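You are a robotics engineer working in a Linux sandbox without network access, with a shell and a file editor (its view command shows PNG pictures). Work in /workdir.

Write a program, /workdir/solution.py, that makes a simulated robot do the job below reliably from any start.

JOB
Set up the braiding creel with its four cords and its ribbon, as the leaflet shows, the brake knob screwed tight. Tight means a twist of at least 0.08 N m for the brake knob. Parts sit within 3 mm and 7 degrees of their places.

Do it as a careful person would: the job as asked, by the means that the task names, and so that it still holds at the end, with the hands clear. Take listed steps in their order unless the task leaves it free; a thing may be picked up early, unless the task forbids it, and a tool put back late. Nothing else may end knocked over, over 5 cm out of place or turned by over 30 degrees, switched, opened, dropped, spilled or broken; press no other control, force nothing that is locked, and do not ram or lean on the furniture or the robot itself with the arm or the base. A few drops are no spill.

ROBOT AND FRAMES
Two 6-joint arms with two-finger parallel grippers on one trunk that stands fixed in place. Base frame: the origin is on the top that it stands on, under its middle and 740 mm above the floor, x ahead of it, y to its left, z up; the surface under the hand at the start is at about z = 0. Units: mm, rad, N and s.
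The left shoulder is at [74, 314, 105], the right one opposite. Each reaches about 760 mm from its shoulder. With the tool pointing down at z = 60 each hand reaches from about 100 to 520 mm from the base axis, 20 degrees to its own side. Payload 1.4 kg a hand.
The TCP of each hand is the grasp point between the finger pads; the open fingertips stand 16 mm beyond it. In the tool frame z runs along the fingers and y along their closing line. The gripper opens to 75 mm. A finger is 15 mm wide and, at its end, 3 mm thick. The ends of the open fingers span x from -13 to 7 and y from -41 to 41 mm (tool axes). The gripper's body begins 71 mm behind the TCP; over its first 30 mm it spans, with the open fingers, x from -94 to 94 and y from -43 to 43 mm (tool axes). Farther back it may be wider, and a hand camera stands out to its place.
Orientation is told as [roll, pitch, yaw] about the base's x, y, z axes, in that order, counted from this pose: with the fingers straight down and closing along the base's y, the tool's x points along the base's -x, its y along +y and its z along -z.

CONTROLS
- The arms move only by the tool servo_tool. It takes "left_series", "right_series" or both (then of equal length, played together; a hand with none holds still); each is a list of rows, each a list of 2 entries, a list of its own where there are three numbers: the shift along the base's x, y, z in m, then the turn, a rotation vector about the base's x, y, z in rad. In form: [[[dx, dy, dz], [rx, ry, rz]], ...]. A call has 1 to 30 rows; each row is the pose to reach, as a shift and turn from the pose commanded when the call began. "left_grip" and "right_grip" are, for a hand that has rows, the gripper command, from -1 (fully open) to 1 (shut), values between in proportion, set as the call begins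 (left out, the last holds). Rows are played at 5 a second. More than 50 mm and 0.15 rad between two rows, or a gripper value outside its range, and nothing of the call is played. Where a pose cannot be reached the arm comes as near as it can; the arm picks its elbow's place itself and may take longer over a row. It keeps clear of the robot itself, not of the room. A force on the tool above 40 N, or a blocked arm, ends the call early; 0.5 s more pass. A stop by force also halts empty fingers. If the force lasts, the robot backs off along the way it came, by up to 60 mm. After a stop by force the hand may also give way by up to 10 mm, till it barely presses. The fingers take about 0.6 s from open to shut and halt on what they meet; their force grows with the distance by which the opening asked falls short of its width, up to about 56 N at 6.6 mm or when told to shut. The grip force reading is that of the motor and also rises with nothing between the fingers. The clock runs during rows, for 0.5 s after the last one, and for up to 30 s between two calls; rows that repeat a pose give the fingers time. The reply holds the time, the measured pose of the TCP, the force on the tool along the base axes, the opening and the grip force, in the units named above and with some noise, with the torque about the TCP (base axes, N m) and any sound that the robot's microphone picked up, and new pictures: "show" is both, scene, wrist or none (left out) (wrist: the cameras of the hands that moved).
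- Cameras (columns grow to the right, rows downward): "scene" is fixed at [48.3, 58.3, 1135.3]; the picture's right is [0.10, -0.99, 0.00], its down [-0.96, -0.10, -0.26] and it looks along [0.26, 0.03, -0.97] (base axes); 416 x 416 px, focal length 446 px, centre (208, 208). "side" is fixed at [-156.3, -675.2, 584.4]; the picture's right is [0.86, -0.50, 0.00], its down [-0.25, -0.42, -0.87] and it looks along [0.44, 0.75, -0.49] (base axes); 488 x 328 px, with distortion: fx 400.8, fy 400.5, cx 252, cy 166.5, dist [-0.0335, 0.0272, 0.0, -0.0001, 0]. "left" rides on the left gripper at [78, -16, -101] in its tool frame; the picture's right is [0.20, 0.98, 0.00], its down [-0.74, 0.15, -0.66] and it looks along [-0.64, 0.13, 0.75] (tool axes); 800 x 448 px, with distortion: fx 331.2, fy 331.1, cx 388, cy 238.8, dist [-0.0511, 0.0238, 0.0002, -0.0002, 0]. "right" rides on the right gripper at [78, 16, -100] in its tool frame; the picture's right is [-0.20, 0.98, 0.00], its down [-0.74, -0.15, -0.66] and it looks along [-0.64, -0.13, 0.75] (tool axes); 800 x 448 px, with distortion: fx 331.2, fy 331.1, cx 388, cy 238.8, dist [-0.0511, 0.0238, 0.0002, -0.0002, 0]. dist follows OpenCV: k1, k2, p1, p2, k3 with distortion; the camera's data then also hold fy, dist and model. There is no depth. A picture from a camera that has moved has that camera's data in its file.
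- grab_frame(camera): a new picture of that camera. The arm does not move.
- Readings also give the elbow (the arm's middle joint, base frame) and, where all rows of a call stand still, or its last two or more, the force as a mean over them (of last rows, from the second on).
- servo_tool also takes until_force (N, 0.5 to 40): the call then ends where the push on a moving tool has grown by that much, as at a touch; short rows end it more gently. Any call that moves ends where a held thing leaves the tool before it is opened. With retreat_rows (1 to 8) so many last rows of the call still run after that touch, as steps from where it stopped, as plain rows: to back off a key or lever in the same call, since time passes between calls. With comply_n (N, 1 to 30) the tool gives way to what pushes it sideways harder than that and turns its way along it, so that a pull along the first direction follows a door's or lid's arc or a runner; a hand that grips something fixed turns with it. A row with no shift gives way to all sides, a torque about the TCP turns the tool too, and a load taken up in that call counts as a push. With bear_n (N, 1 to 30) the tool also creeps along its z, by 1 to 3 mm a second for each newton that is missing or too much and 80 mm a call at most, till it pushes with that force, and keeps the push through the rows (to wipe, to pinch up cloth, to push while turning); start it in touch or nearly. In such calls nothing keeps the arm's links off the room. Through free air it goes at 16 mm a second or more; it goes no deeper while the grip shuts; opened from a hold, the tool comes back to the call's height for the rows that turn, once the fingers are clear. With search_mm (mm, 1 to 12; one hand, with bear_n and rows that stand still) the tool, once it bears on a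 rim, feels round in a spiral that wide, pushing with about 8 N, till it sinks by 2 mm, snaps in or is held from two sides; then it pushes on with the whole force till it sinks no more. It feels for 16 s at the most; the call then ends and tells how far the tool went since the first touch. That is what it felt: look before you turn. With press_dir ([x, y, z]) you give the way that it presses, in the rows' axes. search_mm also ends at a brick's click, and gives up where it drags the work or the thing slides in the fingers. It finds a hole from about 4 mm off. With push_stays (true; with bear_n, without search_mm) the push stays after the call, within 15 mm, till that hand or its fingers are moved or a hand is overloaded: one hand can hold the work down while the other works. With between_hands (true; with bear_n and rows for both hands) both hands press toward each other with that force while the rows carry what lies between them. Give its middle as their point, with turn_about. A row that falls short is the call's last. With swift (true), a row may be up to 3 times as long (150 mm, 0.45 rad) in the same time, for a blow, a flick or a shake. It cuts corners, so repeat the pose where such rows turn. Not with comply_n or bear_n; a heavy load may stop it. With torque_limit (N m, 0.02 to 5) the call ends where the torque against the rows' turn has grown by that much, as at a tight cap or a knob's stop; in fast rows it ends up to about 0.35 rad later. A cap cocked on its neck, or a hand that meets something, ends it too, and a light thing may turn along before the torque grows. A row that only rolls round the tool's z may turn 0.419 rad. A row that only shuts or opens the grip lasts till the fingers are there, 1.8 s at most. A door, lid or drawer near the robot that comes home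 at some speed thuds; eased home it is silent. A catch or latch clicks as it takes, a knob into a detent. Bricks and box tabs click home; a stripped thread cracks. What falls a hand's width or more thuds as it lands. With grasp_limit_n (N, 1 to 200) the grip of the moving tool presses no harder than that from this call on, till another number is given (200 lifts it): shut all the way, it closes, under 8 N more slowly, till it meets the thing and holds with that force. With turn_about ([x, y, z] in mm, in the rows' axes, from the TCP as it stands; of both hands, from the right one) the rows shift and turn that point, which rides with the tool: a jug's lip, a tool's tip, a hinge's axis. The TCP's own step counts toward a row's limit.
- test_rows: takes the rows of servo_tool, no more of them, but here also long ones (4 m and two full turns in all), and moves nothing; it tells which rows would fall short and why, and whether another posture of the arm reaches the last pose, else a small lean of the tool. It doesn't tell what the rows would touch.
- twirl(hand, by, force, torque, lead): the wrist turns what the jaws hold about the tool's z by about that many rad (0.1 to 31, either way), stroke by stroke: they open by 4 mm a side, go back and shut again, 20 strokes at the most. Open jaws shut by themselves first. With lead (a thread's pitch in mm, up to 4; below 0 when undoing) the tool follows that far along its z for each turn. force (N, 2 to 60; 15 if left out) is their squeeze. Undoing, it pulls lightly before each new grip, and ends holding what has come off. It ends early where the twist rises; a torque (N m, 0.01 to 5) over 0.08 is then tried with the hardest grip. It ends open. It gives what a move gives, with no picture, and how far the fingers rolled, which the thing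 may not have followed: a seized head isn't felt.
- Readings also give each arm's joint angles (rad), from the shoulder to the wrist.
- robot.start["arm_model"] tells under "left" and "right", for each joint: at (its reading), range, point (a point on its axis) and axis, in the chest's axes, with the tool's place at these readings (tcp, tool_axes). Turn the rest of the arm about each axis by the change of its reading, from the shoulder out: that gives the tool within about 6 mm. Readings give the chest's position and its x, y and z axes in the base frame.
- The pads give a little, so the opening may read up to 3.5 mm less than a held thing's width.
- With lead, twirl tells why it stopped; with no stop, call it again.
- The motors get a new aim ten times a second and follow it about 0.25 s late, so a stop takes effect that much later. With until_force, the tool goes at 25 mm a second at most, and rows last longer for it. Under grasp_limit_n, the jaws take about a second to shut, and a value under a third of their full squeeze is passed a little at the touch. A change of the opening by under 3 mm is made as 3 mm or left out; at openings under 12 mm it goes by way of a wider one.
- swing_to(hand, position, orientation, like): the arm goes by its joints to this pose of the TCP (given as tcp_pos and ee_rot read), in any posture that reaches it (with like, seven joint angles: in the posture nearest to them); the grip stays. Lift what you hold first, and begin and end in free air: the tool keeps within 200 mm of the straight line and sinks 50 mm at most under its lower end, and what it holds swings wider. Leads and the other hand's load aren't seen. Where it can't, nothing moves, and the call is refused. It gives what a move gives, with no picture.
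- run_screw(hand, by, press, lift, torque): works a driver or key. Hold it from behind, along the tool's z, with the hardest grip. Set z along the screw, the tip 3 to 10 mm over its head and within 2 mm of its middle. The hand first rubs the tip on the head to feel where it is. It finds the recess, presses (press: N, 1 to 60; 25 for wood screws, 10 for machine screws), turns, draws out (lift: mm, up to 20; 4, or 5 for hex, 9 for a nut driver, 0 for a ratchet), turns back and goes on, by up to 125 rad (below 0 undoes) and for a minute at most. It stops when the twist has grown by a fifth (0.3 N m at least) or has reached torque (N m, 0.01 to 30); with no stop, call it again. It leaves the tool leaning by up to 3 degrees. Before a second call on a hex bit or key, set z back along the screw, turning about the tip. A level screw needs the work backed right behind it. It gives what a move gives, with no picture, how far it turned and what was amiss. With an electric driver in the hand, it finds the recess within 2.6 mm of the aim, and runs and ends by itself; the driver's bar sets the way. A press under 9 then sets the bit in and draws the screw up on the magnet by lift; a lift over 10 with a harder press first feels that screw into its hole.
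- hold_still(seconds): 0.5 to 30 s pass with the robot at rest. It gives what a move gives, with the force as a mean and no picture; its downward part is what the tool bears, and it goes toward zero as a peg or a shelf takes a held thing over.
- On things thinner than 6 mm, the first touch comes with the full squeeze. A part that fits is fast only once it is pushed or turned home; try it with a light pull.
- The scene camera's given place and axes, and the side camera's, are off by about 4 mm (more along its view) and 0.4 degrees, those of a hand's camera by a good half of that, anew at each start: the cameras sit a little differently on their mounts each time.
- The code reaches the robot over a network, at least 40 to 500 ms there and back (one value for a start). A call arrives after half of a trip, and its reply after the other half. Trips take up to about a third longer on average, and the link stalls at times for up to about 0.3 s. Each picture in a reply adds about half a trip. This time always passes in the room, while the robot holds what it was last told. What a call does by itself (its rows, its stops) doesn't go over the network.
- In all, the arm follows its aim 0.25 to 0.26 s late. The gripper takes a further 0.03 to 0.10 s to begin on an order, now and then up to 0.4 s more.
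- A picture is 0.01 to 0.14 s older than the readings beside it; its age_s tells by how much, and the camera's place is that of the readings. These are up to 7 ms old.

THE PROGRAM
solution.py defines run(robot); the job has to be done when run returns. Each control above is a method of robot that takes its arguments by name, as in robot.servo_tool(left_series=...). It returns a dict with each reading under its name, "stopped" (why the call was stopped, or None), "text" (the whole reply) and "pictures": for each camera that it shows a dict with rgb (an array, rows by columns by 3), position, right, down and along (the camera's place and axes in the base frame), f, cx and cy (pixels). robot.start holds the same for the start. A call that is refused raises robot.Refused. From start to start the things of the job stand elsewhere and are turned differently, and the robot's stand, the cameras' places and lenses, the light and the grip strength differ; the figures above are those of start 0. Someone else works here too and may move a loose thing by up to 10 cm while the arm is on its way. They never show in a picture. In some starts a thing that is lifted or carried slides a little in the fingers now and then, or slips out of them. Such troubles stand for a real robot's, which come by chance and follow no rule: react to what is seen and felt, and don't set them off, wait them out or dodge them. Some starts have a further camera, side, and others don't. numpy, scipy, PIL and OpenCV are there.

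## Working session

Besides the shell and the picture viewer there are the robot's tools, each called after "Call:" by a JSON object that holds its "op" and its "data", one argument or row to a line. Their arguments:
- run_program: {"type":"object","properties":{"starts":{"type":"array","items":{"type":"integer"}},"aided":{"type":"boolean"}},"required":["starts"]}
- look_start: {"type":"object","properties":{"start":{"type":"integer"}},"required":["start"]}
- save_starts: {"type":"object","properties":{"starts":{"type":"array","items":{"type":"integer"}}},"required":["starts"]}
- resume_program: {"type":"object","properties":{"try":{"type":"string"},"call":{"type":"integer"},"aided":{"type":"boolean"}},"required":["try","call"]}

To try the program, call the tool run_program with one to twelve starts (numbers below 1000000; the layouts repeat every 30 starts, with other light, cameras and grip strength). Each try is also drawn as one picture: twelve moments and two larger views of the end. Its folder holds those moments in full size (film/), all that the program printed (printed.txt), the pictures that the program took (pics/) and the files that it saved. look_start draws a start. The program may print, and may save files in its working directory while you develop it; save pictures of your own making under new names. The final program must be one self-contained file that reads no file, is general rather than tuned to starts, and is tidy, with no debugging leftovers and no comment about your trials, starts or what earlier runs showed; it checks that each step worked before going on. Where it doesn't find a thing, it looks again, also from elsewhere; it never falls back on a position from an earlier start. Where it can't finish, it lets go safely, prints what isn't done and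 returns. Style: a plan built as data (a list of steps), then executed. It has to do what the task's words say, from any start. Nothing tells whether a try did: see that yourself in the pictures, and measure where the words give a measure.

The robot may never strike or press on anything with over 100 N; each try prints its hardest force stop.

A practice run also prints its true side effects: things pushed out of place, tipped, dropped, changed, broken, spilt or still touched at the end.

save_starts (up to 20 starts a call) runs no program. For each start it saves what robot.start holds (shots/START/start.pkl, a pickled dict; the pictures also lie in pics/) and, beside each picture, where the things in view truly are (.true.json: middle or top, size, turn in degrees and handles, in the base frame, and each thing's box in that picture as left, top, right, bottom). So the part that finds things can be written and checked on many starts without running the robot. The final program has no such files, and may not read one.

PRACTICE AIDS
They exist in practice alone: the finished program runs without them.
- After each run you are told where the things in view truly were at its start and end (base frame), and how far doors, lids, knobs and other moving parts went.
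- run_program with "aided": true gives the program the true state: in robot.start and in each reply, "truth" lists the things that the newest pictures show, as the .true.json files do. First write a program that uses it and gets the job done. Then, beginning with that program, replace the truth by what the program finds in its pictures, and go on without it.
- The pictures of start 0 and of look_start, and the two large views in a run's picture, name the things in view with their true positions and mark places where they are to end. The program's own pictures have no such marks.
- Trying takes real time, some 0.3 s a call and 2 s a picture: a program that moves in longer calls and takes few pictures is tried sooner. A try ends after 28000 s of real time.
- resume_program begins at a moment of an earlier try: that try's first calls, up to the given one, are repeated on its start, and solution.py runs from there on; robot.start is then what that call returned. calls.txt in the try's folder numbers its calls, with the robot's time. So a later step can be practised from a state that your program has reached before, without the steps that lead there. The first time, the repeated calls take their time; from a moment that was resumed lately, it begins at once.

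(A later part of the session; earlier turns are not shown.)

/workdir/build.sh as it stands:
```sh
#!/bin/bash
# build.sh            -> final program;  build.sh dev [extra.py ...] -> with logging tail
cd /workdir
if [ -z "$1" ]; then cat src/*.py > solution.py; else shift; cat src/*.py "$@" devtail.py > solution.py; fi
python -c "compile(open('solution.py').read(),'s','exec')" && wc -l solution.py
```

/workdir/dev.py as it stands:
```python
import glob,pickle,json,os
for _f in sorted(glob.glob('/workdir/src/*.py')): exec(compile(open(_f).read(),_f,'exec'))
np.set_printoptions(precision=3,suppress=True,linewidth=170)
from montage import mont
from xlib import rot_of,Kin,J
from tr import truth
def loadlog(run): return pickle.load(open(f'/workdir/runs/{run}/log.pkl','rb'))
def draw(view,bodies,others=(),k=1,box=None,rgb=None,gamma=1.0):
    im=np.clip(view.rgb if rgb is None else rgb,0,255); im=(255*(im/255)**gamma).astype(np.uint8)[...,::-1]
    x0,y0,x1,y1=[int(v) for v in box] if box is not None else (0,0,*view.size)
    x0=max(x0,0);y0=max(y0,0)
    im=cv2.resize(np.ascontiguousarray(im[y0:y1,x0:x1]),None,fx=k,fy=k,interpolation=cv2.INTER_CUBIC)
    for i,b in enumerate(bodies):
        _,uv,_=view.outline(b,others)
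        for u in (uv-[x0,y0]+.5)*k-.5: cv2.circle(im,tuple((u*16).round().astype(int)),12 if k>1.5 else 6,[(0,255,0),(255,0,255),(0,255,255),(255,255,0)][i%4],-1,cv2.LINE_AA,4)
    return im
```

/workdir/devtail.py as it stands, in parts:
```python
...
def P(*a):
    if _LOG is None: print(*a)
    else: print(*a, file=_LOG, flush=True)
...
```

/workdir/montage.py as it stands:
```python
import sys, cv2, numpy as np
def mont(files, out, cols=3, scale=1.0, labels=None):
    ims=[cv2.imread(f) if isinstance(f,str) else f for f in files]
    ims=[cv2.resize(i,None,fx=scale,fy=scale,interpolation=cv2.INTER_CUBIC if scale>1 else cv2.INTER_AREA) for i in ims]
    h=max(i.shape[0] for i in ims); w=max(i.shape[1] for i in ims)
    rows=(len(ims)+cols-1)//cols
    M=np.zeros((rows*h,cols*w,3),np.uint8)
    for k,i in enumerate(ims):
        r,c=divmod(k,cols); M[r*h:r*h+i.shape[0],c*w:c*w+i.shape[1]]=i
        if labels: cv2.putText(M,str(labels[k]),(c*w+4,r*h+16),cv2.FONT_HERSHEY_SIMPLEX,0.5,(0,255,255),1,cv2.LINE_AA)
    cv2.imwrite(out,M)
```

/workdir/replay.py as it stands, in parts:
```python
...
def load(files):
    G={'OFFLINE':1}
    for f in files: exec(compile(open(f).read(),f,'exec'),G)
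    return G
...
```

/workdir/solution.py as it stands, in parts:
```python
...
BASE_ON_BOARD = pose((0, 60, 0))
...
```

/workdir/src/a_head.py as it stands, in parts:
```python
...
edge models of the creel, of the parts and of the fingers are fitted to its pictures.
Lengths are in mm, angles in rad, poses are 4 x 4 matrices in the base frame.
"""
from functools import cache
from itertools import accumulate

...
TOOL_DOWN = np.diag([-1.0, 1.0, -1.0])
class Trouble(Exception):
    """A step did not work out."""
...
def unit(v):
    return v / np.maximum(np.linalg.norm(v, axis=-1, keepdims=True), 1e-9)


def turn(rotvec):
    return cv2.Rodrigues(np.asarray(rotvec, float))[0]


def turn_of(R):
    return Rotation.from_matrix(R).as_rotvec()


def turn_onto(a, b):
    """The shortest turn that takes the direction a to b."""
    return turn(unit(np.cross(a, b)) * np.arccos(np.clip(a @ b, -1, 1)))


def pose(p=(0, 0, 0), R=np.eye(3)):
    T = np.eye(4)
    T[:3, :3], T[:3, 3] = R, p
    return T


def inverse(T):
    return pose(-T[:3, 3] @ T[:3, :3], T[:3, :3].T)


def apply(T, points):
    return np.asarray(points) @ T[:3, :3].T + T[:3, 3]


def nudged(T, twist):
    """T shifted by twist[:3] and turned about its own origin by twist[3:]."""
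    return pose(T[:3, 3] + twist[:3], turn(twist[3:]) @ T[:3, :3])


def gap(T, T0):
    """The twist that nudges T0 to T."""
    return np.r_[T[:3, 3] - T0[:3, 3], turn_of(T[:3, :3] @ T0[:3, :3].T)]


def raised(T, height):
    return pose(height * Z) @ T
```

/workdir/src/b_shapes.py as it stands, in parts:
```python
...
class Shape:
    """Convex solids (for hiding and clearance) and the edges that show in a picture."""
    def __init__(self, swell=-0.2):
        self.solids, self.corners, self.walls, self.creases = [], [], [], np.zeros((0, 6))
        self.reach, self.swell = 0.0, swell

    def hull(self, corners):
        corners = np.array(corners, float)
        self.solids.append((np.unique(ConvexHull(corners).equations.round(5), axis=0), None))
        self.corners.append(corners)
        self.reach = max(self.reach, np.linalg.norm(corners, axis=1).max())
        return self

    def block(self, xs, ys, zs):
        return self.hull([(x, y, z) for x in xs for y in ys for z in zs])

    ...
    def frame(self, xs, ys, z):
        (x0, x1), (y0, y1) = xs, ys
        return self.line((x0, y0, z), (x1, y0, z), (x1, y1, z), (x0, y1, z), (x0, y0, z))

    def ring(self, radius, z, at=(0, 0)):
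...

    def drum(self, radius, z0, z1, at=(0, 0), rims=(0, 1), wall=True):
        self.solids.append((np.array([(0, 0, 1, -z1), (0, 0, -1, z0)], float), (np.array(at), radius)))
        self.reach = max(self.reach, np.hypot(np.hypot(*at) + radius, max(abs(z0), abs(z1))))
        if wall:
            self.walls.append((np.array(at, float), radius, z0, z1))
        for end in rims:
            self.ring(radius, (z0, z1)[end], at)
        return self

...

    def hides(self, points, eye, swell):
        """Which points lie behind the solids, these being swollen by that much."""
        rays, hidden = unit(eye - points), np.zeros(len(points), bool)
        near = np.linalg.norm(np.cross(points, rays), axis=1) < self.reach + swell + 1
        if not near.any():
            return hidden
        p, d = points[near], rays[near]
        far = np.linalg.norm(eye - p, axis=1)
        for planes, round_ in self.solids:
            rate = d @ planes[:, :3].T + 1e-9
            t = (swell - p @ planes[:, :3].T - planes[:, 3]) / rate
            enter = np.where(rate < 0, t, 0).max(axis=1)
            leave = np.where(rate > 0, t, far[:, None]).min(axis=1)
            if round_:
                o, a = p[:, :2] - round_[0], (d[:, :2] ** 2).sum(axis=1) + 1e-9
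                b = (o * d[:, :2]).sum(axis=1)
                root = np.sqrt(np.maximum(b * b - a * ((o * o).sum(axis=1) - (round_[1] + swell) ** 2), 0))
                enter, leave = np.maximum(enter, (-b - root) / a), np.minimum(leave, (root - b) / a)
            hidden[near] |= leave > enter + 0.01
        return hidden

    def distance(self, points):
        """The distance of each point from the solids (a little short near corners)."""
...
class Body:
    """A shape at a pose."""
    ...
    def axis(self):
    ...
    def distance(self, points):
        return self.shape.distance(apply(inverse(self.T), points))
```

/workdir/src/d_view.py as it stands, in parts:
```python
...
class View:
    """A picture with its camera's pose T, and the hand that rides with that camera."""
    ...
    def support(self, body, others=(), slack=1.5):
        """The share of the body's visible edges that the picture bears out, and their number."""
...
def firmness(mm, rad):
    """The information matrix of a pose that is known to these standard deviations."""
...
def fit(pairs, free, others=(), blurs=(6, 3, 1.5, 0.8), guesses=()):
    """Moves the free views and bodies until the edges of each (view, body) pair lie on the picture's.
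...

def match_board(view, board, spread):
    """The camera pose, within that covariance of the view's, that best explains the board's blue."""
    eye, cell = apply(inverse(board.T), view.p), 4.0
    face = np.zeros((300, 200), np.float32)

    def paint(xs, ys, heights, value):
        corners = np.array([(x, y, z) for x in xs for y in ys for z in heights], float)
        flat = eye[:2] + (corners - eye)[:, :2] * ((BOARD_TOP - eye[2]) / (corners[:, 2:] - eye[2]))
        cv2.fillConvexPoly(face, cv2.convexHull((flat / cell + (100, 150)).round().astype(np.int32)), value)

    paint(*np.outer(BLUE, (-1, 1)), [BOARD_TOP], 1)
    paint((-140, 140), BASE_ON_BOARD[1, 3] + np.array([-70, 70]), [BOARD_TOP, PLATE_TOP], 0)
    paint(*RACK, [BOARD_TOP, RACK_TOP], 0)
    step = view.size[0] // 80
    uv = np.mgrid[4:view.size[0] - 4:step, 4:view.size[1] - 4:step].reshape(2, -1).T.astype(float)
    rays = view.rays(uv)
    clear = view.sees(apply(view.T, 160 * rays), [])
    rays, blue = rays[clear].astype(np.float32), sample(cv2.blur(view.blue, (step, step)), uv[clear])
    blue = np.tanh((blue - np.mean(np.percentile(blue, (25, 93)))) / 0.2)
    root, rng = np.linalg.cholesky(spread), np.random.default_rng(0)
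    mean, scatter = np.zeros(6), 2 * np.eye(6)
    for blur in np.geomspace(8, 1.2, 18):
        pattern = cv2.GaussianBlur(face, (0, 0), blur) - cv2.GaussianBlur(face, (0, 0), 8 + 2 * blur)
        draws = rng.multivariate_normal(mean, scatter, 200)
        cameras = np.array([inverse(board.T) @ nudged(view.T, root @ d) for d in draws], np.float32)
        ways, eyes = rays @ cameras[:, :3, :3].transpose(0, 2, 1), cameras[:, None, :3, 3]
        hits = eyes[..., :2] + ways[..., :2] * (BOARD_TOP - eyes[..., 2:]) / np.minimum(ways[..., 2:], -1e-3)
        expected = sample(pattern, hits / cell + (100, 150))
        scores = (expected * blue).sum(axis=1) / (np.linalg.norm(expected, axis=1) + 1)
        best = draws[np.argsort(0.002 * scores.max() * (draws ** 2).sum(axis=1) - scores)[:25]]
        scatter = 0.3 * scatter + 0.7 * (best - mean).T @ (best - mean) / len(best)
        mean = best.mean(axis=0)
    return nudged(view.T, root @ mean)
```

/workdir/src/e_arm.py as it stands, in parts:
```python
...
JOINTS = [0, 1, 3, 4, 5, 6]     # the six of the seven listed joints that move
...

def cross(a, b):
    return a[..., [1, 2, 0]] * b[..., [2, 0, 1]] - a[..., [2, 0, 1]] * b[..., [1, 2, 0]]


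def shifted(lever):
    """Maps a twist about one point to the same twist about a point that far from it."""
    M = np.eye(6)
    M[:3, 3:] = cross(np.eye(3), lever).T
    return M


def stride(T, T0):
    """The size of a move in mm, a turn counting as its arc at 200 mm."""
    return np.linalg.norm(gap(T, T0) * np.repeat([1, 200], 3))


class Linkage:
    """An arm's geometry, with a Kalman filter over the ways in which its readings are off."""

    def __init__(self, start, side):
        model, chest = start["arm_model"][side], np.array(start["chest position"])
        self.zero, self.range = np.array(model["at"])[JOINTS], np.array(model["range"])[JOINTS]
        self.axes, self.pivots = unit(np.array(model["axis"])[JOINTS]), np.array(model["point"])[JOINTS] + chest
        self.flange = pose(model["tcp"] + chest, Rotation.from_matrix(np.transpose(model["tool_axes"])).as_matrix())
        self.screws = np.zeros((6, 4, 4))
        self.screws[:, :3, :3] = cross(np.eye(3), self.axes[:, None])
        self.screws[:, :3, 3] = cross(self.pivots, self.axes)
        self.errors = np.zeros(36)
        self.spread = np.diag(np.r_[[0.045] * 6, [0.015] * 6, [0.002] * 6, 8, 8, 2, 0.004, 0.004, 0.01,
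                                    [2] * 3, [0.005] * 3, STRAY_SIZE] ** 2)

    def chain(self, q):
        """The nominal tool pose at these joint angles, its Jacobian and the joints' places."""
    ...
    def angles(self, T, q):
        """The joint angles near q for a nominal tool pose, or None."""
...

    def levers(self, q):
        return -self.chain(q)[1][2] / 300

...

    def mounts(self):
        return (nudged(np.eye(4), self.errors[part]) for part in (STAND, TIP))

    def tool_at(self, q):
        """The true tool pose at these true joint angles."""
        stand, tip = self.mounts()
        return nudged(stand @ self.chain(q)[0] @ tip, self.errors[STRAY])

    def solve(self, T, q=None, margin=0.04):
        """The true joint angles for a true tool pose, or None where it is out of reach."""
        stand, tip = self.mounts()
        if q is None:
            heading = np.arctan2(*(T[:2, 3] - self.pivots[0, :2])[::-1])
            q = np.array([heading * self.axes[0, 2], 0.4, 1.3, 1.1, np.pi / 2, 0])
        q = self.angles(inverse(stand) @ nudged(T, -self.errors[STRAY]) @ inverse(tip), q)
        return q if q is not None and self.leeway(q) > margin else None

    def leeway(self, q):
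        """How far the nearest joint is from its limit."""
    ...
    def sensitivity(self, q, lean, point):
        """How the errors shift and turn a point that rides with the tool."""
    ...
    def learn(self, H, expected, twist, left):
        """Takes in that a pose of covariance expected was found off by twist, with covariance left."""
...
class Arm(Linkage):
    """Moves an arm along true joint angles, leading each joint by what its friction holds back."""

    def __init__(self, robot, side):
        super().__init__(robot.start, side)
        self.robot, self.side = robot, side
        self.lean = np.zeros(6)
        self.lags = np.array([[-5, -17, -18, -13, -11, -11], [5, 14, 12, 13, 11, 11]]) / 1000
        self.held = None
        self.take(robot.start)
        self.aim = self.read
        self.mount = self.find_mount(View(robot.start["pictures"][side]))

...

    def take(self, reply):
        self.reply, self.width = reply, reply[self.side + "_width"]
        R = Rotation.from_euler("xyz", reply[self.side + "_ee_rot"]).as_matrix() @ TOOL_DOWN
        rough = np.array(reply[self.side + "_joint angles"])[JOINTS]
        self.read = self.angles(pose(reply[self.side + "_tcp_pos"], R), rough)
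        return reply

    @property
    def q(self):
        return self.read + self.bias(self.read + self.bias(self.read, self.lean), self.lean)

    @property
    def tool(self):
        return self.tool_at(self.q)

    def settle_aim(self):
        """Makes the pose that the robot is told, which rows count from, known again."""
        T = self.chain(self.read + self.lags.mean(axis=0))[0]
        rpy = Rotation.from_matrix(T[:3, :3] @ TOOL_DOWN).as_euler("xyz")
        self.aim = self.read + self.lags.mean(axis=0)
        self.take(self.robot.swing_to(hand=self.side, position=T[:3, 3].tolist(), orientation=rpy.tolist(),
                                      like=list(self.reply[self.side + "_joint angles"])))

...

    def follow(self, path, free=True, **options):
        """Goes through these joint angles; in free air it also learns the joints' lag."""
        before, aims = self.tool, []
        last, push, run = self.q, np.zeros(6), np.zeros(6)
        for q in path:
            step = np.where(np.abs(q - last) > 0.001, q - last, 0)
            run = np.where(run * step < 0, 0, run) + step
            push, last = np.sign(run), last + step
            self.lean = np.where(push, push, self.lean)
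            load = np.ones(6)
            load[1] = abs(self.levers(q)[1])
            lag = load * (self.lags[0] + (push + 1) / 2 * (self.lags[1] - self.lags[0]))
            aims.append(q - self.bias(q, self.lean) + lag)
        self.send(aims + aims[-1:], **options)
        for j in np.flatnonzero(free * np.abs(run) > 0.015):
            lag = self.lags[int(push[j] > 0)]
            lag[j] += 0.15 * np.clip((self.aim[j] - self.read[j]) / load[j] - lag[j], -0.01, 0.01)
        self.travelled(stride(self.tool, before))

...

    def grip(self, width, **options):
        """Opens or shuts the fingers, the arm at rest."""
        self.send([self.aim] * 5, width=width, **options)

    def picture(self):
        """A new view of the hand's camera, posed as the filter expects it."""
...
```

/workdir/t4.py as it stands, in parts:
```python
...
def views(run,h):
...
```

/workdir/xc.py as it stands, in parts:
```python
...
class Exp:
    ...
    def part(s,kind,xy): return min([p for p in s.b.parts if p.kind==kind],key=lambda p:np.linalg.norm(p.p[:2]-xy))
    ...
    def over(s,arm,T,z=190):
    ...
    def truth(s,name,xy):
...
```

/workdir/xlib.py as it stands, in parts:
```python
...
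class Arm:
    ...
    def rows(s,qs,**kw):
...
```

```bash
cd /workdir; cat > src/c_models.py <<'E'


# ---------------------------------------------------------------- the creel, its parts and the hand

BOARD_TOP, RACK_TOP, PLATE_TOP, RAIL_TOP, PLATFORM_TOP, STUD_TOP = 9.0, 25.7, 33.0, 47.3, 73.0, 113.0
BOARD, BLUE = ((-160, 160), (-500, 380)), ((-156.7, 156.7), (-496.3, 376.3))
PLATE, RAIL = ((-140, 140), (-70, 70)), ((-61.4, 61.4), (-62.5, -41.5))
RACK, HOLDER = ((20, 131), (120, 221)), ((58, 82), (-400, -270))
RACK_HOLES = [(x, y) for x in (40, 110) for y in (140, 200)]
HOLES = [(112, -12), (66, 40), (-66, 40), (-112, -12)]
POST, SLOT = (0, 15), (0, -52)


def fixtures():
    """The board, the rack and the comb's holder on it, and the creel's base."""
    board = Shape().block(*BOARD, (0, BOARD_TOP)).frame(*BLUE, BOARD_TOP)
    rack = Shape().block(*RACK, (BOARD_TOP, RACK_TOP)).frame(*RACK, RACK_TOP)
    for at in RACK_HOLES:
        rack.ring(5.4, RACK_TOP, at)
    holder = Shape().block(*HOLDER, (BOARD_TOP, 23))
    base = Shape().block(*PLATE, (BOARD_TOP, PLATE_TOP)).frame(*PLATE, PLATE_TOP)
    for at in HOLES:
        base.ring(5.4, PLATE_TOP, at)
    base.block(*RAIL, (PLATE_TOP, RAIL_TOP)).frame(*RAIL, RAIL_TOP)
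    base.frame((-55.5, 55.5), (SLOT[1] - 5.7, SLOT[1] + 5.7), RAIL_TOP)
    base.drum(11.6, PLATE_TOP, PLATFORM_TOP - 8, POST, rims=())
    base.drum(18, PLATFORM_TOP - 1, PLATFORM_TOP, POST, rims=(1,), wall=False)
    base.drum(4, PLATFORM_TOP, STUD_TOP - 1, POST, rims=(1,))
    return [Body(shape, np.eye(4)) for shape in (board, rack, holder, base)]


def leaflet_room():
    """The room in which the leaflet leans behind the board."""
    return Body(Shape().hull([(x, y, z) for y in (-370, 250) for x, z in ((180, 0), (400, 0), (365, 270), (400, 270))]),
                np.eye(4))


def comb_shape():
    shape = Shape().block((-55, 55), (-4, 4), (0, 35))
    for y in (-4, 4):
        shape.line((-55, y, 54), (-55, y, 0), (55, y, 0), (55, y, 54))
    for tooth in ((8, 19.5), (25, 37), (43, 55)):
        for xs in np.outer((-1, 1), tooth):
            shape.block(xs, (-4, 4), (35, 54)).frame(xs, (-4, 4), 54)
    return shape


def reel_shape(radius, height, flange, winding, bore):
    shape = Shape().drum(radius, 0, flange, wall=False).drum(winding, flange, height - flange, rims=())
    return shape.drum(radius, height - flange, height, wall=False).ring(bore, height)


@dataclass(eq=False)
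class Kind:
    name: str
    shape: Shape
    height: float
    width: float        # across the fingers
    waists: tuple       # the heights at which it may be pinched, the best first


RIBBON = Kind("ribbon bobbin", reel_shape(28, 18, 1.5, 24, 5), 18, 56, (8,))
DISC = Kind("brake disc", Shape().drum(19, 0, 11).ring(5, 11), 11, 38, (6,))
KNOB = Kind("brake knob", Shape().drum(15.5, 7, 19, rims=(0,)).drum(14, 19, 21, rims=(1,), wall=False), 21, 32, (12,))
SPINDLE = Kind("spindle", Shape().drum(4.6, 0, 16, rims=(0,)).drum(12, 16, 26).drum(5, 26, 84), 84, 10, (62, 46))
BOBBIN = Kind("cord bobbin", reel_shape(22, 50, 3, 21, 5.7), 50, 44, (33,))
COMB = Kind("comb", comb_shape(), 54, 8, (30,))


class Part(Body):
    def __init__(self, kind, T):
        super().__init__(kind.shape, T)
        self.kind, self.seat = kind, None


PINCH = np.array([-2.0, 0, 8])      # the middle of the fingertips' pads in the tool frame
FINGER = np.array([(15, -9, 2.5), (-12, -26, 7.5), (-42, -50, 20), (-62, -94, 26), (-72, -94, 26)])  # z, back, thick
MOUNTS = {side: pose((78.2, -16.2 * sign, -101.3), Rotation.from_matrix(
    [[0.203 * sign, -0.739, -0.643], [0.979, 0.153 * sign, 0.133 * sign], [0, -0.657, 0.754]]).as_matrix())
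    for side, sign in (("left", 1), ("right", -1))}


@cache
def hand_shape(width):
    """The fingers at that opening and the gripper's body, in the tool frame."""
    shape = Shape(swell=2.5).block((-94, 6), (-50, 50), (-85, -60))
    for side in (-1, 1):
        for ends in zip(FINGER, FINGER[1:]):
            shape.hull([(x, side * (width / 2 + y), z)
                        for z, back, thick in ends for x in (back, 6.5) for y in (0, thick)])
    return shape


@cache
def hand_points(width):
    """Points all over the fingers, the gripper's body, its motor and its camera."""
    points = []
    for z in np.arange(15, -62, -6.0):
        back, thick = (np.interp(-z, -FINGER[:, 0], FINGER[:, column]) for column in (1, 2))
        points += [(x, side * (width / 2 + y), z) for x in np.linspace(back, 7, int(3 - back / 10))
                   for y in (0, thick) for side in (-1, 1)]
    points += product(np.linspace(-94, 7, 9), np.linspace(-50, 50, 9), [-60])
    points += product((-94, -44, 7), (-50, 0, 50), [-90])
    points += product((-78, -44, -10), (-32, 0, 32), (-130, -170, -210))
    points += product((70, 85, 100), (-32, -16, 0, 16, 32), (-95, -125))
    points += product((25, 40, 55), (-16, 0, 16), [-115])
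    return np.array(points, float)


def finger_edges(width):
    shape = Shape()
    for side in (-1, 1):
        for line in ([(6.4, 2.4, 14.1), (7.9, 5.4, -9.2)], [(7.9, 5.4, -12.2), (8.7, 20.2, -50)],
                     [(6.4, 2.4, 14.1), (6.4, 0, 14.1), (-5.5, 0, 14.4), (-25.5, 0, -12), (-40.3, 0, -35)]):
            shape.line(*[(x, side * (width / 2 + y), z) for x, y, z in line])
    return shape
E
python - <<'E'
s=open('src/a_head.py').read()
s=s.replace('from functools import cache\nfrom itertools import accumulate','from dataclasses import dataclass\nfrom functools import cache\nfrom itertools import accumulate, product')
s=s.replace("poses are 4 x 4 matrices in the base frame.","poses are 4 x 4 matrices in the creel's frame:\nits origin is on the table under the middle of the base, x runs along the base, z up.")
s=s.replace('''def turn(rotvec):''','''def cross(a, b):
    return a[..., [1, 2, 0]] * b[..., [2, 0, 1]] - a[..., [2, 0, 1]] * b[..., [1, 2, 0]]


def turn(rotvec):''')
s=s.replace("np.cross(a, b)","cross(a, b)")
s+='''

def stride(T, T0):
    """The size of a move in mm, a turn counting as its arc at 200 mm."""
    return np.linalg.norm(gap(T, T0) * np.repeat([1, 200], 3))


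def leaning(heading, tilt):
    """A tool that points down, its fingers leant by tilt toward the heading."""
    return turn(heading * Z) @ turn(-tilt * Y) @ TOOL_DOWN
'''
open('src/a_head.py','w').write(s)

s=open('src/b_shapes.py').read()
s=s.replace("self.solids, self.corners, self.walls, self.creases = [], [], [], np.zeros((0, 6))\n        self.reach, self.swell = 0.0, swell","self.solids, self.walls, self.creases, self.swell = [], [], np.zeros((0, 6)), swell\n        self.low, self.high = np.full(3, np.inf), np.full(3, -np.inf)\n\n    def enclose(self, corners):\n        self.low, self.high = np.minimum(self.low, corners.min(axis=0)), np.maximum(self.high, corners.max(axis=0))\n        self.middle, self.reach = (self.low + self.high) / 2, np.linalg.norm(self.high - self.low) / 2\n        return self")
s=s.replace('''        self.corners.append(corners)
        self.reach = max(self.reach, np.linalg.norm(corners, axis=1).max())
        return self
''','''        return self.enclose(corners)
''')
s=s.replace('''        self.reach = max(self.reach, np.hypot(np.hypot(*at) + radius, max(abs(z0), abs(z1))))
''','''        self.enclose(np.array([(at[0] - radius, at[1] - radius, z0), (at[0] + radius, at[1] + radius, z1)]))
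''')
s=s.replace("self.reach = (self.low","self.reach = (self.low")
s=s.replace("near = np.linalg.norm(np.cross(points, rays), axis=1) < self.reach + swell + 1","near = np.linalg.norm(cross(points - self.middle, rays), axis=1) < self.reach + swell + 1")
s=s.replace("        self.low, self.high = np.full(3, np.inf), np.full(3, -np.inf)\n","        self.low, self.high = np.full(3, np.inf), np.full(3, -np.inf)\n        self.middle, self.reach = np.zeros(3), 0.0\n")
s=s.replace('''    def hides(self, points, eye, swell):
        back = inverse''','''    @property
    def middle(self):
        return apply(self.T, self.shape.middle)

    def hides(self, points, eye, swell):
        back = inverse''')
s=s.replace('''        return self.shape.distance(apply(inverse(self.T), points))
''','''        return self.shape.distance(apply(inverse(self.T), points))


def clearance(points, bodies, enough=30.0):
    """The least distance from the points to the bodies, as far as it is under enough."""
    for body in bodies:
        local = apply(inverse(body.T), points)
        local = local[((local > body.shape.low - enough) & (local < body.shape.high + enough)).all(axis=1)]
        if len(local):
            enough = min(enough, body.shape.distance(local).min())
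    return enough
''')
open('src/b_shapes.py','w').write(s)

s=open('src/d_view.py').read()
s=s.replace("np.cross(","cross(")
s=s.replace("def match_board(view, board, spread):","def match_board(view, spread):")
s=s.replace("eye, cell = apply(inverse(board.T), view.p), 4.0","eye, cell, origin = view.p, 4.0, (100, 165)")
s=s.replace("(flat / cell + (100, 150))","(flat / cell + origin)").replace("hits / cell + (100, 150)","hits / cell + origin")
s=s.replace("paint(*np.outer(BLUE, (-1, 1)), [BOARD_TOP], 1)","paint(*BLUE, [BOARD_TOP], 1)").replace("paint((-140, 140), BASE_ON_BOARD[1, 3] + np.array([-70, 70]), [BOARD_TOP, PLATE_TOP], 0)","paint(*PLATE, [BOARD_TOP, PLATE_TOP], 0)")
s=s.replace("inverse(board.T) @ nudged(view.T, root @ d)","nudged(view.T, root @ d)")
s=s.replace('''        spacing''','''        spacing''')
open('src/d_view.py','w').write(s)

s=open('src/e_arm.py').read()
a=s.index('def cross('); b=s.index('def shifted'); s=s[:a]+s[b:]
a=s.index('def stride('); b=s.index('class Linkage'); s=s[:a]+s[b:]
a=s.index('    def __init__(self, start, side):'); b=s.index('        self.screws = np.zeros')
s=s[:a]+'''    def __init__(self, start, side, stand):
        """stand is the pose of the robot's base frame."""
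        model, chest = start["arm_model"][side], stand @ pose(start["chest position"])
        self.zero, self.range = np.array(model["at"])[JOINTS], np.array(model["range"])[JOINTS]
        self.axes = unit(np.array(model["axis"])[JOINTS]) @ chest[:3, :3].T
        self.pivots = apply(chest, model["point"])[JOINTS]
        self.flange = chest @ pose(model["tcp"], Rotation.from_matrix(np.transpose(model["tool_axes"])).as_matrix())
        self.stand = stand
'''+s[b:]
s=s.replace("def mounts(self):","def ends(self):").replace("self.mounts()","self.ends()")
s=s.replace('''        if q is None:
            heading = np.arctan2(*(T[:2, 3] - self.pivots[0, :2])[::-1])
            q = np.array([heading * self.axes[0, 2], 0.4, 1.3, 1.1, np.pi / 2, 0])
''','''        if q is None:
            swing = self.heading(T[:3, 3]) - self.heading(self.pivots[3])
            roll = (np.arctan2(-T[0, 1], T[1, 1]) - self.heading(T[:3, 3]) + np.pi) % (2 * np.pi) - np.pi
            q = np.array([self.zero[0] + swing * self.axes[0, 2], 0.4, 1.3, 1.1, np.pi / 2, roll])
''')
s=s.replace('''    def levers(self, q):''','''    def heading(self, p):
        """The direction from the shoulder to a point."""
        return np.arctan2(p[1] - self.pivots[0, 1], p[0] - self.pivots[0, 0])

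    def levers(self, q):''')
s=s.replace('''    def __init__(self, robot, side):
        super().__init__(robot.start, side)''','''    def __init__(self, robot, side, stand):
        super().__init__(robot.start, side, stand)''')
s=s.replace("self.held = None\n","self.held, self.grasp = None, np.eye(4)\n")
s=s.replace('self.angles(pose(reply[self.side + "_tcp_pos"], R), rough)','self.angles(self.stand @ pose(reply[self.side + "_tcp_pos"], R), rough)')
a=s.index('    def settle_aim'); b=s.index('    def follow')
s=s[:a]+'''    def told(self, aim):
        """The tool pose that the robot is told for these aims of its motors."""
        return inverse(self.stand) @ self.chain(aim)[0]

    def settle_aim(self):
        """Tells the robot its present pose outright, since rows count from what it was last told."""
        self.aim = self.read + self.lags.mean(axis=0)
        T = self.told(self.aim)
        rpy = Rotation.from_matrix(T[:3, :3] @ TOOL_DOWN).as_euler("xyz")
        self.take(self.robot.swing_to(hand=self.side, position=T[:3, 3].tolist(), orientation=rpy.tolist(),
                                      like=list(self.reply[self.side + "_joint angles"])))

    def send(self, aims, width=None, **options):
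        """Plays the motors' aims as rows."""
        steps = [self.aim]
        for aim in aims:
            size = np.linalg.norm(gap(self.told(aim), self.told(steps[-1])).reshape(2, 3), axis=1)
            steps += list(np.linspace(steps[-1], aim, int(max(size / (45, 0.13))) + 2)[1:])
        poses = [self.told(aim) for aim in steps]
        if width is not None:
            options[self.side + "_grip"] = 1 - width / 37.5
        for first in range(0, len(poses) - 1, 30):
            twists = [gap(T, poses[first]) for T in poses[first + 1:first + 31]]
            options[self.side + "_series"] = [[(t[:3] / 1000).tolist(), t[3:].tolist()] for t in twists]
            if self.take(self.robot.servo_tool(**options))["stopped"]:
                self.aim = self.read
                raise Trouble(f"the {self.side} arm was stopped: {self.reply['stopped']}")
        self.aim = steps[-1]

'''+s[b:]
open('src/e_arm.py','w').write(s)
E
cat > src/f_bench.py <<'E'


# ---------------------------------------------------------------- what is where

class Bench:
    """The fixtures and the parts as last seen."""

    def __init__(self):
        self.fixtures, self.leaflet, self.parts = fixtures(), leaflet_room(), []

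    @property
    def bodies(self):
        return self.fixtures + self.parts

    def find_stand(self, picture):
        """The pose of the robot's base frame, from a fixed camera's picture of the board."""
        view = View(picture)
        given = view.T
        view.T = pose((-350, -100, 0)) @ given
        T = match_board(view, np.linalg.inv(firmness((70, 70, 1), (0.001, 0.001, 0.1)))) @ inverse(given)
        stand = pose(T[:3, 3] * (1, 1, 0), turn(turn_of(T[:3, :3]) * Z))
        view.T = stand @ given
        fit([(view, b) for b in self.fixtures], {view: firmness((6, 6, 5), 0.007)}, self.fixtures, (4, 3, 2, 1, 0.7))
        return stand, view

    def look(self, arm):
        """Takes a picture with the hand's camera and learns from it where the hand truly is."""
        view = arm.picture()
        if arm.held:
            arm.held.T = arm.tool @ arm.grasp
        start, H = view.T, arm.sensitivity(arm.q, arm.lean, view.p)
        expected = H @ arm.spread @ H.T + np.linalg.inv(firmness(0.25, 0.0008))
        doubt = view.focal[0] * np.sqrt(np.diag(expected) @ np.repeat([200.0 ** -2, 1], 3) / 3)
        guesses = [(view, match_board(view, expected))] if doubt > 8 else []
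        blurs = np.geomspace(np.clip(1.5 * doubt, 2, 5), 0.7, 5)
        left = fit([(view, b) for b in self.fixtures], {view: np.linalg.inv(expected)}, self.bodies, blurs, guesses)
        view.dbg = (doubt, gap(view.T, start), [view.support(b, self.bodies) for b in self.fixtures])
        arm.learn(H, expected, gap(view.T, start), left[view])
        if arm.held:
            arm.held.T = view.T @ inverse(arm.mount) @ arm.grasp
        return view

    def locate(self, part, views, firm, blurs=(6, 4, 2.5, 1.5, 1, 0.7)):
        fit([(view, part) for view in views], {part: firm}, self.bodies, blurs)
        return views[-1].support(part, self.bodies)

    def room(self, points, but=None):
        """How far the points are from what is fast and from what could be knocked over."""
        fast = self.fixtures + [p for p in self.parts if p.seat and p is not but]
        loose = [p for p in self.parts if not p.seat and p is not but]
        return (min(clearance(points, fast), points[:, 2].min()),
                min(clearance(points, loose), clearance(points, [self.leaflet]) + 10))
E
cat > src/g_plan.py <<'E'


# ---------------------------------------------------------------- choosing grasps and ways

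HOVER = 35.0        # the hand looks at a part from this far above its grasp
TILTS = np.radians([0, 8, 16, 24, 32, 42, 52, 60, 70, 90])


@dataclass
class Carry:
    """One arm takes a part and sets it at a pose; grasp is the part's pose in the tool frame."""
    arm: Arm
    grasp: np.ndarray
    source: np.ndarray
    goal: np.ndarray
    cost: float


def opening(kind):
    return min(kind.width + 16, 75)


def grasp_of(waist, tilt):
    """The pose of a part that is pinched at that height, the fingers leaning by tilt from its axis."""
    return pose(PINCH) @ inverse(pose(waist * Z, leaning(0, tilt)))


def spins(kind, T):
    """The poses that look the same as T; in the first the part's y lies level."""
    if kind is COMB:
        return [T, T @ pose(R=turn(np.pi * Z))]
    level = np.arctan2(T[2, 1], T[2, 0]) if T[2, 2] < 0.999 else 0
    return [T @ pose(R=turn((level + a) * Z)) for a in np.radians(np.arange(0, 360, 15))]


def way_up(tool):
    """The direction nearest to up in which the open fingers pass a part between them."""
    return unit(Z - tool[2, 1] * tool[:3, 1])


def awkwardness(bench, arm, part, tool, rise):
    """What speaks against this tool pose, reached from rise above it: infinite where it can't be."""
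    above = pose(rise * way_up(tool)) @ tool
    if tool[2, 2] > -0.4 or (q := arm.solve(tool)) is None or (top := arm.solve(above, q)) is None:
        return np.inf
    points = apply(tool, hand_points(opening(part.kind)))
    fast, loose = bench.room(np.vstack([points + h * way_up(tool) for h in (0, 0.4 * rise, rise)]), part)
    if fast < 0.5 or loose < 2.5:
        return np.inf
    short = np.maximum([(5 - fast) / 4, (14 - loose) / 4, (0.2 - min(arm.leeway(q), arm.leeway(top))) / 0.1], 0)
    return short @ short + 0.2 * q[5] ** 2 + (q[4] - np.pi / 2) ** 2


def best_spin(bench, arm, part, T, grasp, rise):
    """The least awkward of the poses that look the same as T, and its cost."""
    heading, best = arm.heading(T[:3, 3]), (np.inf, None)

    def roll(spun):
        closing = spun[:3, :3] @ grasp[1, :3]
        return np.arccos(np.clip(closing[:2] @ (-np.sin(heading), np.cos(heading)), -1, 1))

    for spun in sorted(spins(part.kind, T), key=roll):
        if roll(spun) > 2.3 or 0.2 * roll(spun) ** 2 > best[0]:
            break
        cost = awkwardness(bench, arm, part, spun @ inverse(grasp), rise)
        if cost < best[0]:
            best = cost, spun
    return best


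def drawn_back(bench, part, T, grasp):
    """The grasp with the fingers drawn back until their tips clear what the part lies on."""
    tips = hand_points(opening(part.kind))[:12]
    for back in np.arange(0, 4.6, 0.5):
        drawn = pose(back * Z) @ grasp
        lowest = max(spins(part.kind, T), key=lambda spun: -(spun @ inverse(drawn))[2, 2])
        if bench.room(apply(lowest @ inverse(drawn), tips), part)[0] > 1.7:
            break
    return drawn


def plan_carry(bench, arms, part, source, goal, rise, limit=np.inf):
    """The best way to take the part from source to goal in one grasp, or None."""
    best = None
    for tilt, waist, sign, arm in product(TILTS, part.kind.waists, (1, -1), arms):
        cost = 2 * tilt ** 2 + 0.5 * (sign < 0) + 0.5 * part.kind.waists.index(waist)
        if cost >= limit or (sign < 0 and tilt == 0):
            continue
        grasp = drawn_back(bench, part, source, grasp_of(waist, sign * tilt))
        taking, start = best_spin(bench, arm, part, source, grasp, HOVER)
        if cost + taking < limit:
            setting, end = best_spin(bench, arm, part, goal, grasp, rise)
            if cost + taking + setting < limit:
                limit = cost + taking + setting
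                best = Carry(arm, grasp, start, end, limit)
    return best


def plan_way(bench, arm, goal, width):
    """Joint angles from here to the goal's, the shoulder lifting the hand as far as need be."""
    points = hand_points(width)
    if arm.held:
        points = np.vstack([points, apply(arm.grasp, arm.held.shape.creases[::6, :3])])

    def room(q):
        fast, loose = bench.room(apply(arm.tool_at(q), points), arm.held)
        return min(fast + 4, loose)

    ends, best = [arm.q, goal], (-np.inf, None)
    spare = [min(room(q), 22) for q in ends]
    lowest = min(arm.tool_at(q)[2, 3] for q in ends)
    for height in lowest + np.arange(0, 200, 25):
        tops = [q - np.eye(6)[1] * max(height - arm.tool_at(q)[2, 3], 0) / abs(300 * arm.levers(q)[1]) for q in ends]
        path, least = [], np.inf
        for a, b, need in ((ends[0], tops[0], spare[0] - 1), (*tops, 20), (tops[1], goal, spare[1] - 1)):
            count = int(np.ceil(max(stride(arm.tool_at(a), arm.tool_at(b)) / 25, np.abs(a - b).max() / 0.1)))
            leg = list(np.linspace(a, b, count + 1)[1:])
            least = min([least] + [room(q) - need for q in leg])
            path += leg
        if least >= 0:
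            return path
        best = max(best, (least, path), key=lambda option: option[0])
    if best[0] < -12:
        raise Trouble(f"the {arm.side} arm has no clear way")
    return best[1]
E
cat > t14.py <<'E'
from dev import *
import time,sys
KINDS={'creel spindle':SPINDLE,'guide comb':COMB,'cord bobbin':BOBBIN,'ribbon bobbin':RIBBON,'brake disc':DISC,'brake knob':KNOB}
def world(i):
    st=pickle.load(open(f'shots/{i}/start.pkl','rb')); T=truth(i); b=Bench(); t=[t for t in T if t['name']=='creel base'][0]
    stand=inverse(pose([*t['centre'][:2],0],turn(np.radians(t['yaw'])*Z)))
    for t in T:
        if t['name'] in KINDS:
            k=KINDS[t['name']]; R=turn(np.radians(t['yaw'])*Z)
            if t['tilt']>3: continue
            b.parts.append(Part(k,stand@pose(t['centre'],R)@pose(-k.height/2*Z)))
    arms={s:Linkage(st,s,stand) for s in ('left','right')}
    for s in arms: arms[s].side=s
    return b,arms
def show(c):
    if c is None: return None
    f=lambda T:np.degrees(c.arm.solve(T@inverse(c.grasp))[5]).round()
    return '%s t%d r%d/%d c%.1f'%(c.arm.side[0],np.degrees(np.arctan2(c.grasp[0,2],-c.grasp[2,2])).round(),f(c.source),f(c.goal),c.cost)
if __name__=='__main__':
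  for i in map(int,sys.argv[1:]):
    b,arms=world(i); A=list(arms.values()); out=[]; t0=time.time()
    for k,z in ((RIBBON,73),(DISC,91),(KNOB,102)):
        p=[p for p in b.parts if p.kind is k]
        if not p: continue
        p=p[0]; mid=pose((-70,-150,9)); c=plan_carry(b,A,p,p.T,mid,30); d=plan_carry(b,A,p,mid,pose((*POST,z)),113+10-z); out.append((show(c),show(d))); p.T=pose((*POST,z)); p.seat=1
    for k,z,rise in ((SPINDLE,17,30),(BOBBIN,43,70)):
        for p,h in zip([p for p in b.parts if p.kind is k],HOLES):
            c=plan_carry(b,A,p,p.T,pose((*h,z)),rise); out.append(show(c) or (k.name,p.p.round().tolist(),h)); p.T=pose((*h,z)); p.seat=1
    p=[p for p in b.parts if p.kind is COMB][0]; out.append(show(plan_carry(b,A,p,p.T,pose((*SLOT,33)),28)))
    print(i,'%.0fs'%(time.time()-t0),out)
E
python t14.py 0 12 26
```

```text
0 7s [('r t0 r-5/5 c1.1', 'l t-16 r3/6 c0.7'), ('r t0 r2/5 c1.3', 'l t-8 r3/5 c1.3'), ('r t-16 r-4/5 c0.6', 'l t-8 r3/5 c0.1'), 'l t-16 r3/4 c0.2', 'l t-16 r24/-1 c0.2', 'l t-16 r-5/6 c0.2', 'l t-16 r0/5 c0.2', 'l t-24 r-3/4 c0.4', 'l t-16 r3/-1 c0.2', 'l t-8 r6/5 c0.0', 'l t-8 r-1/5 c0.0', 'r t-32 r-79/52 c1.7']
12 6s [('r t-16 r-1/-4 c1.2', 'l t-8 r-20/-6 c0.7'), ('r t-16 r-5/-4 c1.8', 'l t-8 r-20/-6 c1.4'), ('r t0 r-5/-73 c0.3', 'l t-8 r9/-6 c0.1'), 'l t-16 r-4/6 c0.2', 'l t-8 r6/1 c0.0', 'l t-16 r7/-5 c0.2', 'l t-8 r4/-3 c0.1', 'l t-16 r-7/6 c0.2', 'l t-16 r-7/1 c0.2', 'l t-8 r-1/-5 c0.0', 'l t-8 r-3/-3 c0.0', 'r t-24 r-74/56 c1.2']
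26 5s [('r t0 r-3/51 c1.3', 'l t-8 r37/-6 c0.8'), ('l t0 r3/-5 c1.3', 'l t-8 r-6/-6 c1.3'), ('r t0 r22/-4 c0.0', 'l t-8 r-6/-6 c0.1'), 'l t-16 r3/6 c0.2', 'l t-8 r0/1 c0.0', 'l t-8 r0/-5 c0.0', 'l t-16 r6/6 c0.2', 'l t-16 r5/1 c0.2', 'l t-8 r-1/-5 c0.0', 'l t-8 r0/-3 c0.0', 'r t-24 r-74/56 c1.2']
```

```bash
cd /workdir; ls src; cat > src/h_work.py <<'E'


# ---------------------------------------------------------------- handling parts

SQUEEZE = 28        # N


@dataclass(eq=False)
class Seat:
    """Where a part belongs; entry is the height at which its foot first meets the mating piece."""
    kind: Kind
    at: tuple
    entry: float
    home: float

    @property
    def T(self):
        return pose((*self.at, self.home))

    @property
    def rise(self):
        return self.entry - self.home + 14


class Worker:
    def __init__(self, robot):
        self.bench = Bench()
        stand, self.overview = self.bench.find_stand(robot.start["pictures"]["scene"])
        self.left, self.right = self.arms = [Arm(robot, side, stand) for side in ("left", "right")]

    def travel(self, arm, T, width=None):
        goal = arm.solve(T, margin=0.02)
        if goal is None:
            raise Trouble(f"the {arm.side} arm cannot reach there")
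        arm.follow(plan_way(self.bench, arm, goal, round(max(width or 0, arm.width))), width=width)

    def viewpoint(self, arm, heading, reach, height, tilt):
        """A tool pose given from the shoulder, heading outward from the middle."""
        heading *= 1 if arm is self.left else -1
        return pose((*arm.pivots[0, :2], height) + turn(heading * Z) @ X * reach, leaning(heading, tilt))

    def wake(self, arm):
        arm.follow([arm.q - 0.15 * np.eye(6)[1]], free=False)
        arm.settle_aim()

    def park(self, arm):
        T = self.viewpoint(arm, 0.6, 190, 210, 0.3)
        if stride(arm.tool, T) > 30:
            self.travel(arm, T)

    def close_in(self, arm, goal, tolerance, tries=3):
        """Corrects the tool's place until it is that near to the goal, sideways."""
        for _ in range(tries):
            miss = gap(arm.tool, goal)
            if np.linalg.norm(miss[:3] * (1, 1, 0.6)) < tolerance:
                break
            arm.go(goal)

    def take(self, part, carry):
        arm, bench = carry.arm, self.bench
        part.T = carry.source
        firm = firmness((5, 5, 0.2), (0.002, 0.002, 0.05))

        def grasping(height=0.0):
            tool = part.T @ inverse(carry.grasp)
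            return pose(height * way_up(tool)) @ tool

        self.travel(arm, grasping(HOVER), opening(part.kind))
        bench.locate(part, [bench.look(arm)], firm)
        self.close_in(arm, grasping(HOVER), 3)
        arm.go(grasping(3), step=8)
        bench.locate(part, [bench.look(arm)], firm, (3, 2, 1, 0.7))
        arm.go(grasping())
        self.close_in(arm, grasping(), 1.2)
        arm.grip(0, grasp_limit_n=SQUEEZE)
        view = bench.look(arm)
        bench.locate(part, [view], firm, (4, 2.5, 1.5, 1, 0.7))
        arm.held, arm.grasp = part, arm.mount @ inverse(view.T) @ part.T
        arm.go(pose(20 * way_up(arm.tool)) @ arm.tool, step=8, free=False)

    def holding(self, arm, T, height=0.0):
        """The tool pose that holds the part that far above T."""
        return raised(T, height) @ inverse(arm.grasp)

    def let_go(self, arm, rise=HOVER):
        part = arm.held
        part.T = arm.tool @ arm.grasp
        arm.grip(opening(part.kind))
        arm.held = None
        arm.go(pose(rise * way_up(arm.tool)) @ arm.tool, step=8, free=False)
        self.bench.locate(part, [self.bench.look(arm)], firmness((3, 3, 1), (0.01, 0.01, 0.05)))

    def set_down(self, arm, T):
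        self.travel(arm, self.holding(arm, T, 20))
        self.bench.look(arm)
        arm.go(self.holding(arm, T, -1.5), step=4, free=False)
        self.let_go(arm)

    def foot(self, arm):
        return (arm.tool @ arm.grasp)[2, 3]

    def line_up(self, arm, T, seat):
        entry = seat.entry - seat.home
        self.travel(arm, self.holding(arm, T, entry + 14))
        self.bench.look(arm)
        arm.go(self.holding(arm, T, entry + 8), step=4)
        arm.go(self.holding(arm, T, entry + 3), step=3)
        self.bench.look(arm)
        self.close_in(arm, self.holding(arm, T, entry + 3), 0.8)

    def insert(self, arm, T, seat):
        for _ in range(3):
            self.line_up(arm, T, seat)
            arm.go(self.holding(arm, T, seat.entry - seat.home - 8), step=3, free=False)
            if self.foot(arm) < seat.entry - 4.5:
                break
        else:
            raise Trouble("does not go in")
        arm.go(self.holding(arm, T, -1.5), step=4, free=False)
        arm.held.seat = seat
        self.let_go(arm)
E
cat > xc.py <<'E'

KINDS={'creel spindle':SPINDLE,'guide comb':COMB,'cord bobbin':BOBBIN,'ribbon bobbin':RIBBON,'brake disc':DISC,'brake knob':KNOB}
K3=np.repeat([1,1e3],3)
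def truth_parts(robot,T=None):
    t=[t for t in robot.start['truth'] if t['name']=='creel base'][0]; S=inverse(pose([*t['centre'][:2],0],turn(np.radians(t['yaw'])*Z))); out=[]
    for t in T or robot.start['truth']:
        if t['name'] in KINDS:
            k=KINDS[t['name']]; p=Part(k,S@pose(t['centre'],turn(np.radians(t['yaw'])*Z))@pose(-k.height/2*Z)); p.t=t; out.append(p)
    return out
def instrument(robot):
    n=lambda:'#%d'%(len(robot.log)-1)
    def tr(part):
        if not robot.truth: return ''
        c=[p for p in truth_parts(robot,robot.truth) if p.kind is part.kind]
        if not c: return ''
        p=min(c,key=lambda p:np.linalg.norm(p.middle-part.middle)); return 'err %s tilt %s yaw %s z %s'%((apply(part.T,part.kind.height/2*Z)-apply(p.T,p.kind.height/2*Z)).round(1),p.t['tilt'],p.t['yaw'],p.t['foot_top_z'])
    l0=Bench.look
    def look(s,arm):
        v=l0(s,arm); d=v.dbg; P(' look',arm.side[0],n(),'d%.1f'%d[0],(d[1]*K3).round(1),' '.join('%.2f/%d'%x for x in d[2] if x[1]),('held %.2f/%d '%v.support(arm.held,s.bodies)+str(arm.held.p.round(1))+tr(arm.held)) if arm.held else ''); return v
    Bench.look=look
    c0=Bench.locate
    def locate(s,part,*a,**k):
        T=part.T; r=c0(s,part,*a,**k); P('  locate',part.kind.name,'%.2f/%d'%r,(gap(part.T,T)*K3).round(1),part.p.round(1),tr(part)); return r
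    Bench.locate=locate
    def state(arm,t):
        r=arm.reply; h=arm.side; P('    ',n(),t,'F',r[h+'_contact_force'],'M',r[h+'_moment'],'w',r[h+'_width'],r[h+'_finger_force'],'' if not arm.held else (arm.tool@arm.grasp)[:3,3].round(1))
    g0=Arm.go
    def go(s,T,*a,**k):
        g0(s,T,*a,**k); state(s,'miss %s'%(gap(s.tool,T)*K3).round(1))
    Arm.go=go
    r0=Arm.grip
    def grip(s,*a,**k): r0(s,*a,**k); state(s,'grip')
    Arm.grip=grip
    return state
def begin(robot):
    global state
    state=instrument(robot); w=Worker(robot); w.bench.parts=truth_parts(robot)
    for arm in w.arms:
        w.wake(arm)
        for v in ((-.2,260,230,.45),(-.75,300,230,.45)): w.travel(arm,w.viewpoint(arm,*v)); w.bench.look(arm)
        w.park(arm)
    return w
def showc(c):
    f=lambda T:np.degrees(c.arm.solve(T@inverse(c.grasp))[5]).round()
    return '%s t%d r%d/%d c%.1f'%(c.arm.side[0],np.degrees(np.arctan2(-c.grasp[0,2],-c.grasp[2,2])).round(),f(c.source),f(c.goal),c.cost)
def carry(w,part,goal,rise,arms=None):
    c=plan_carry(w.bench,arms or w.arms,part,part.T,goal,rise); P('=====',part.kind.name,showc(c))
    for a in w.arms:
        if a is not c.arm: w.park(a)
    w.take(part,c); return c
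E
cat > e4.py <<'E'

def main(robot):
    w=begin(robot); get=lambda k:[p for p in w.bench.parts if p.kind is k][0]
    for k,spot in ((KNOB,(0,-150)),(DISC,(-70,-170)),(RIBBON,(-130,-130))):
        c=carry(w,get(k),pose((*spot,9)),20); w.set_down(c.arm,c.goal)
    for s in (Seat(RIBBON,POST,113,73),Seat(DISC,POST,113,91)):
        c=carry(w,get(s.kind),s.T,s.rise); w.insert(c.arm,c.goal,s)
    s=Seat(KNOB,POST,113,102); c=carry(w,get(KNOB),s.T,s.rise); arm=c.arm
    w.line_up(arm,c.goal,s); P('MARK',len(robot.log)-1)
    for h in (9,6,3):
        arm.go(w.holding(arm,c.goal,h),step=2,free=False); w.bench.look(arm)
E
python - <<'E'
s=open('/workdir/src/e_arm.py').read()
print(s[s.index('    def grip'):])
E
./build.sh dev xc.py e4.py
```

```text
a_head.py
b_shapes.py
c_models.py
d_view.py
e_arm.py
f_bench.py
g_plan.py
    def grip(self, width, **options):
        """Opens or shuts the fingers, the arm at rest."""
        self.send([self.aim] * 5, width=width, **options)

    def picture(self):
        """A new view of the hand's camera, posed as the filter expects it."""
        self.send([self.aim], show="wrist")
        view = View(self.reply["pictures"][self.side])
        view.T = self.tool @ self.mount
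        view.riders = [(hand_shape(round(self.width)), inverse(self.mount))]
        return view

1139 solution.py
```

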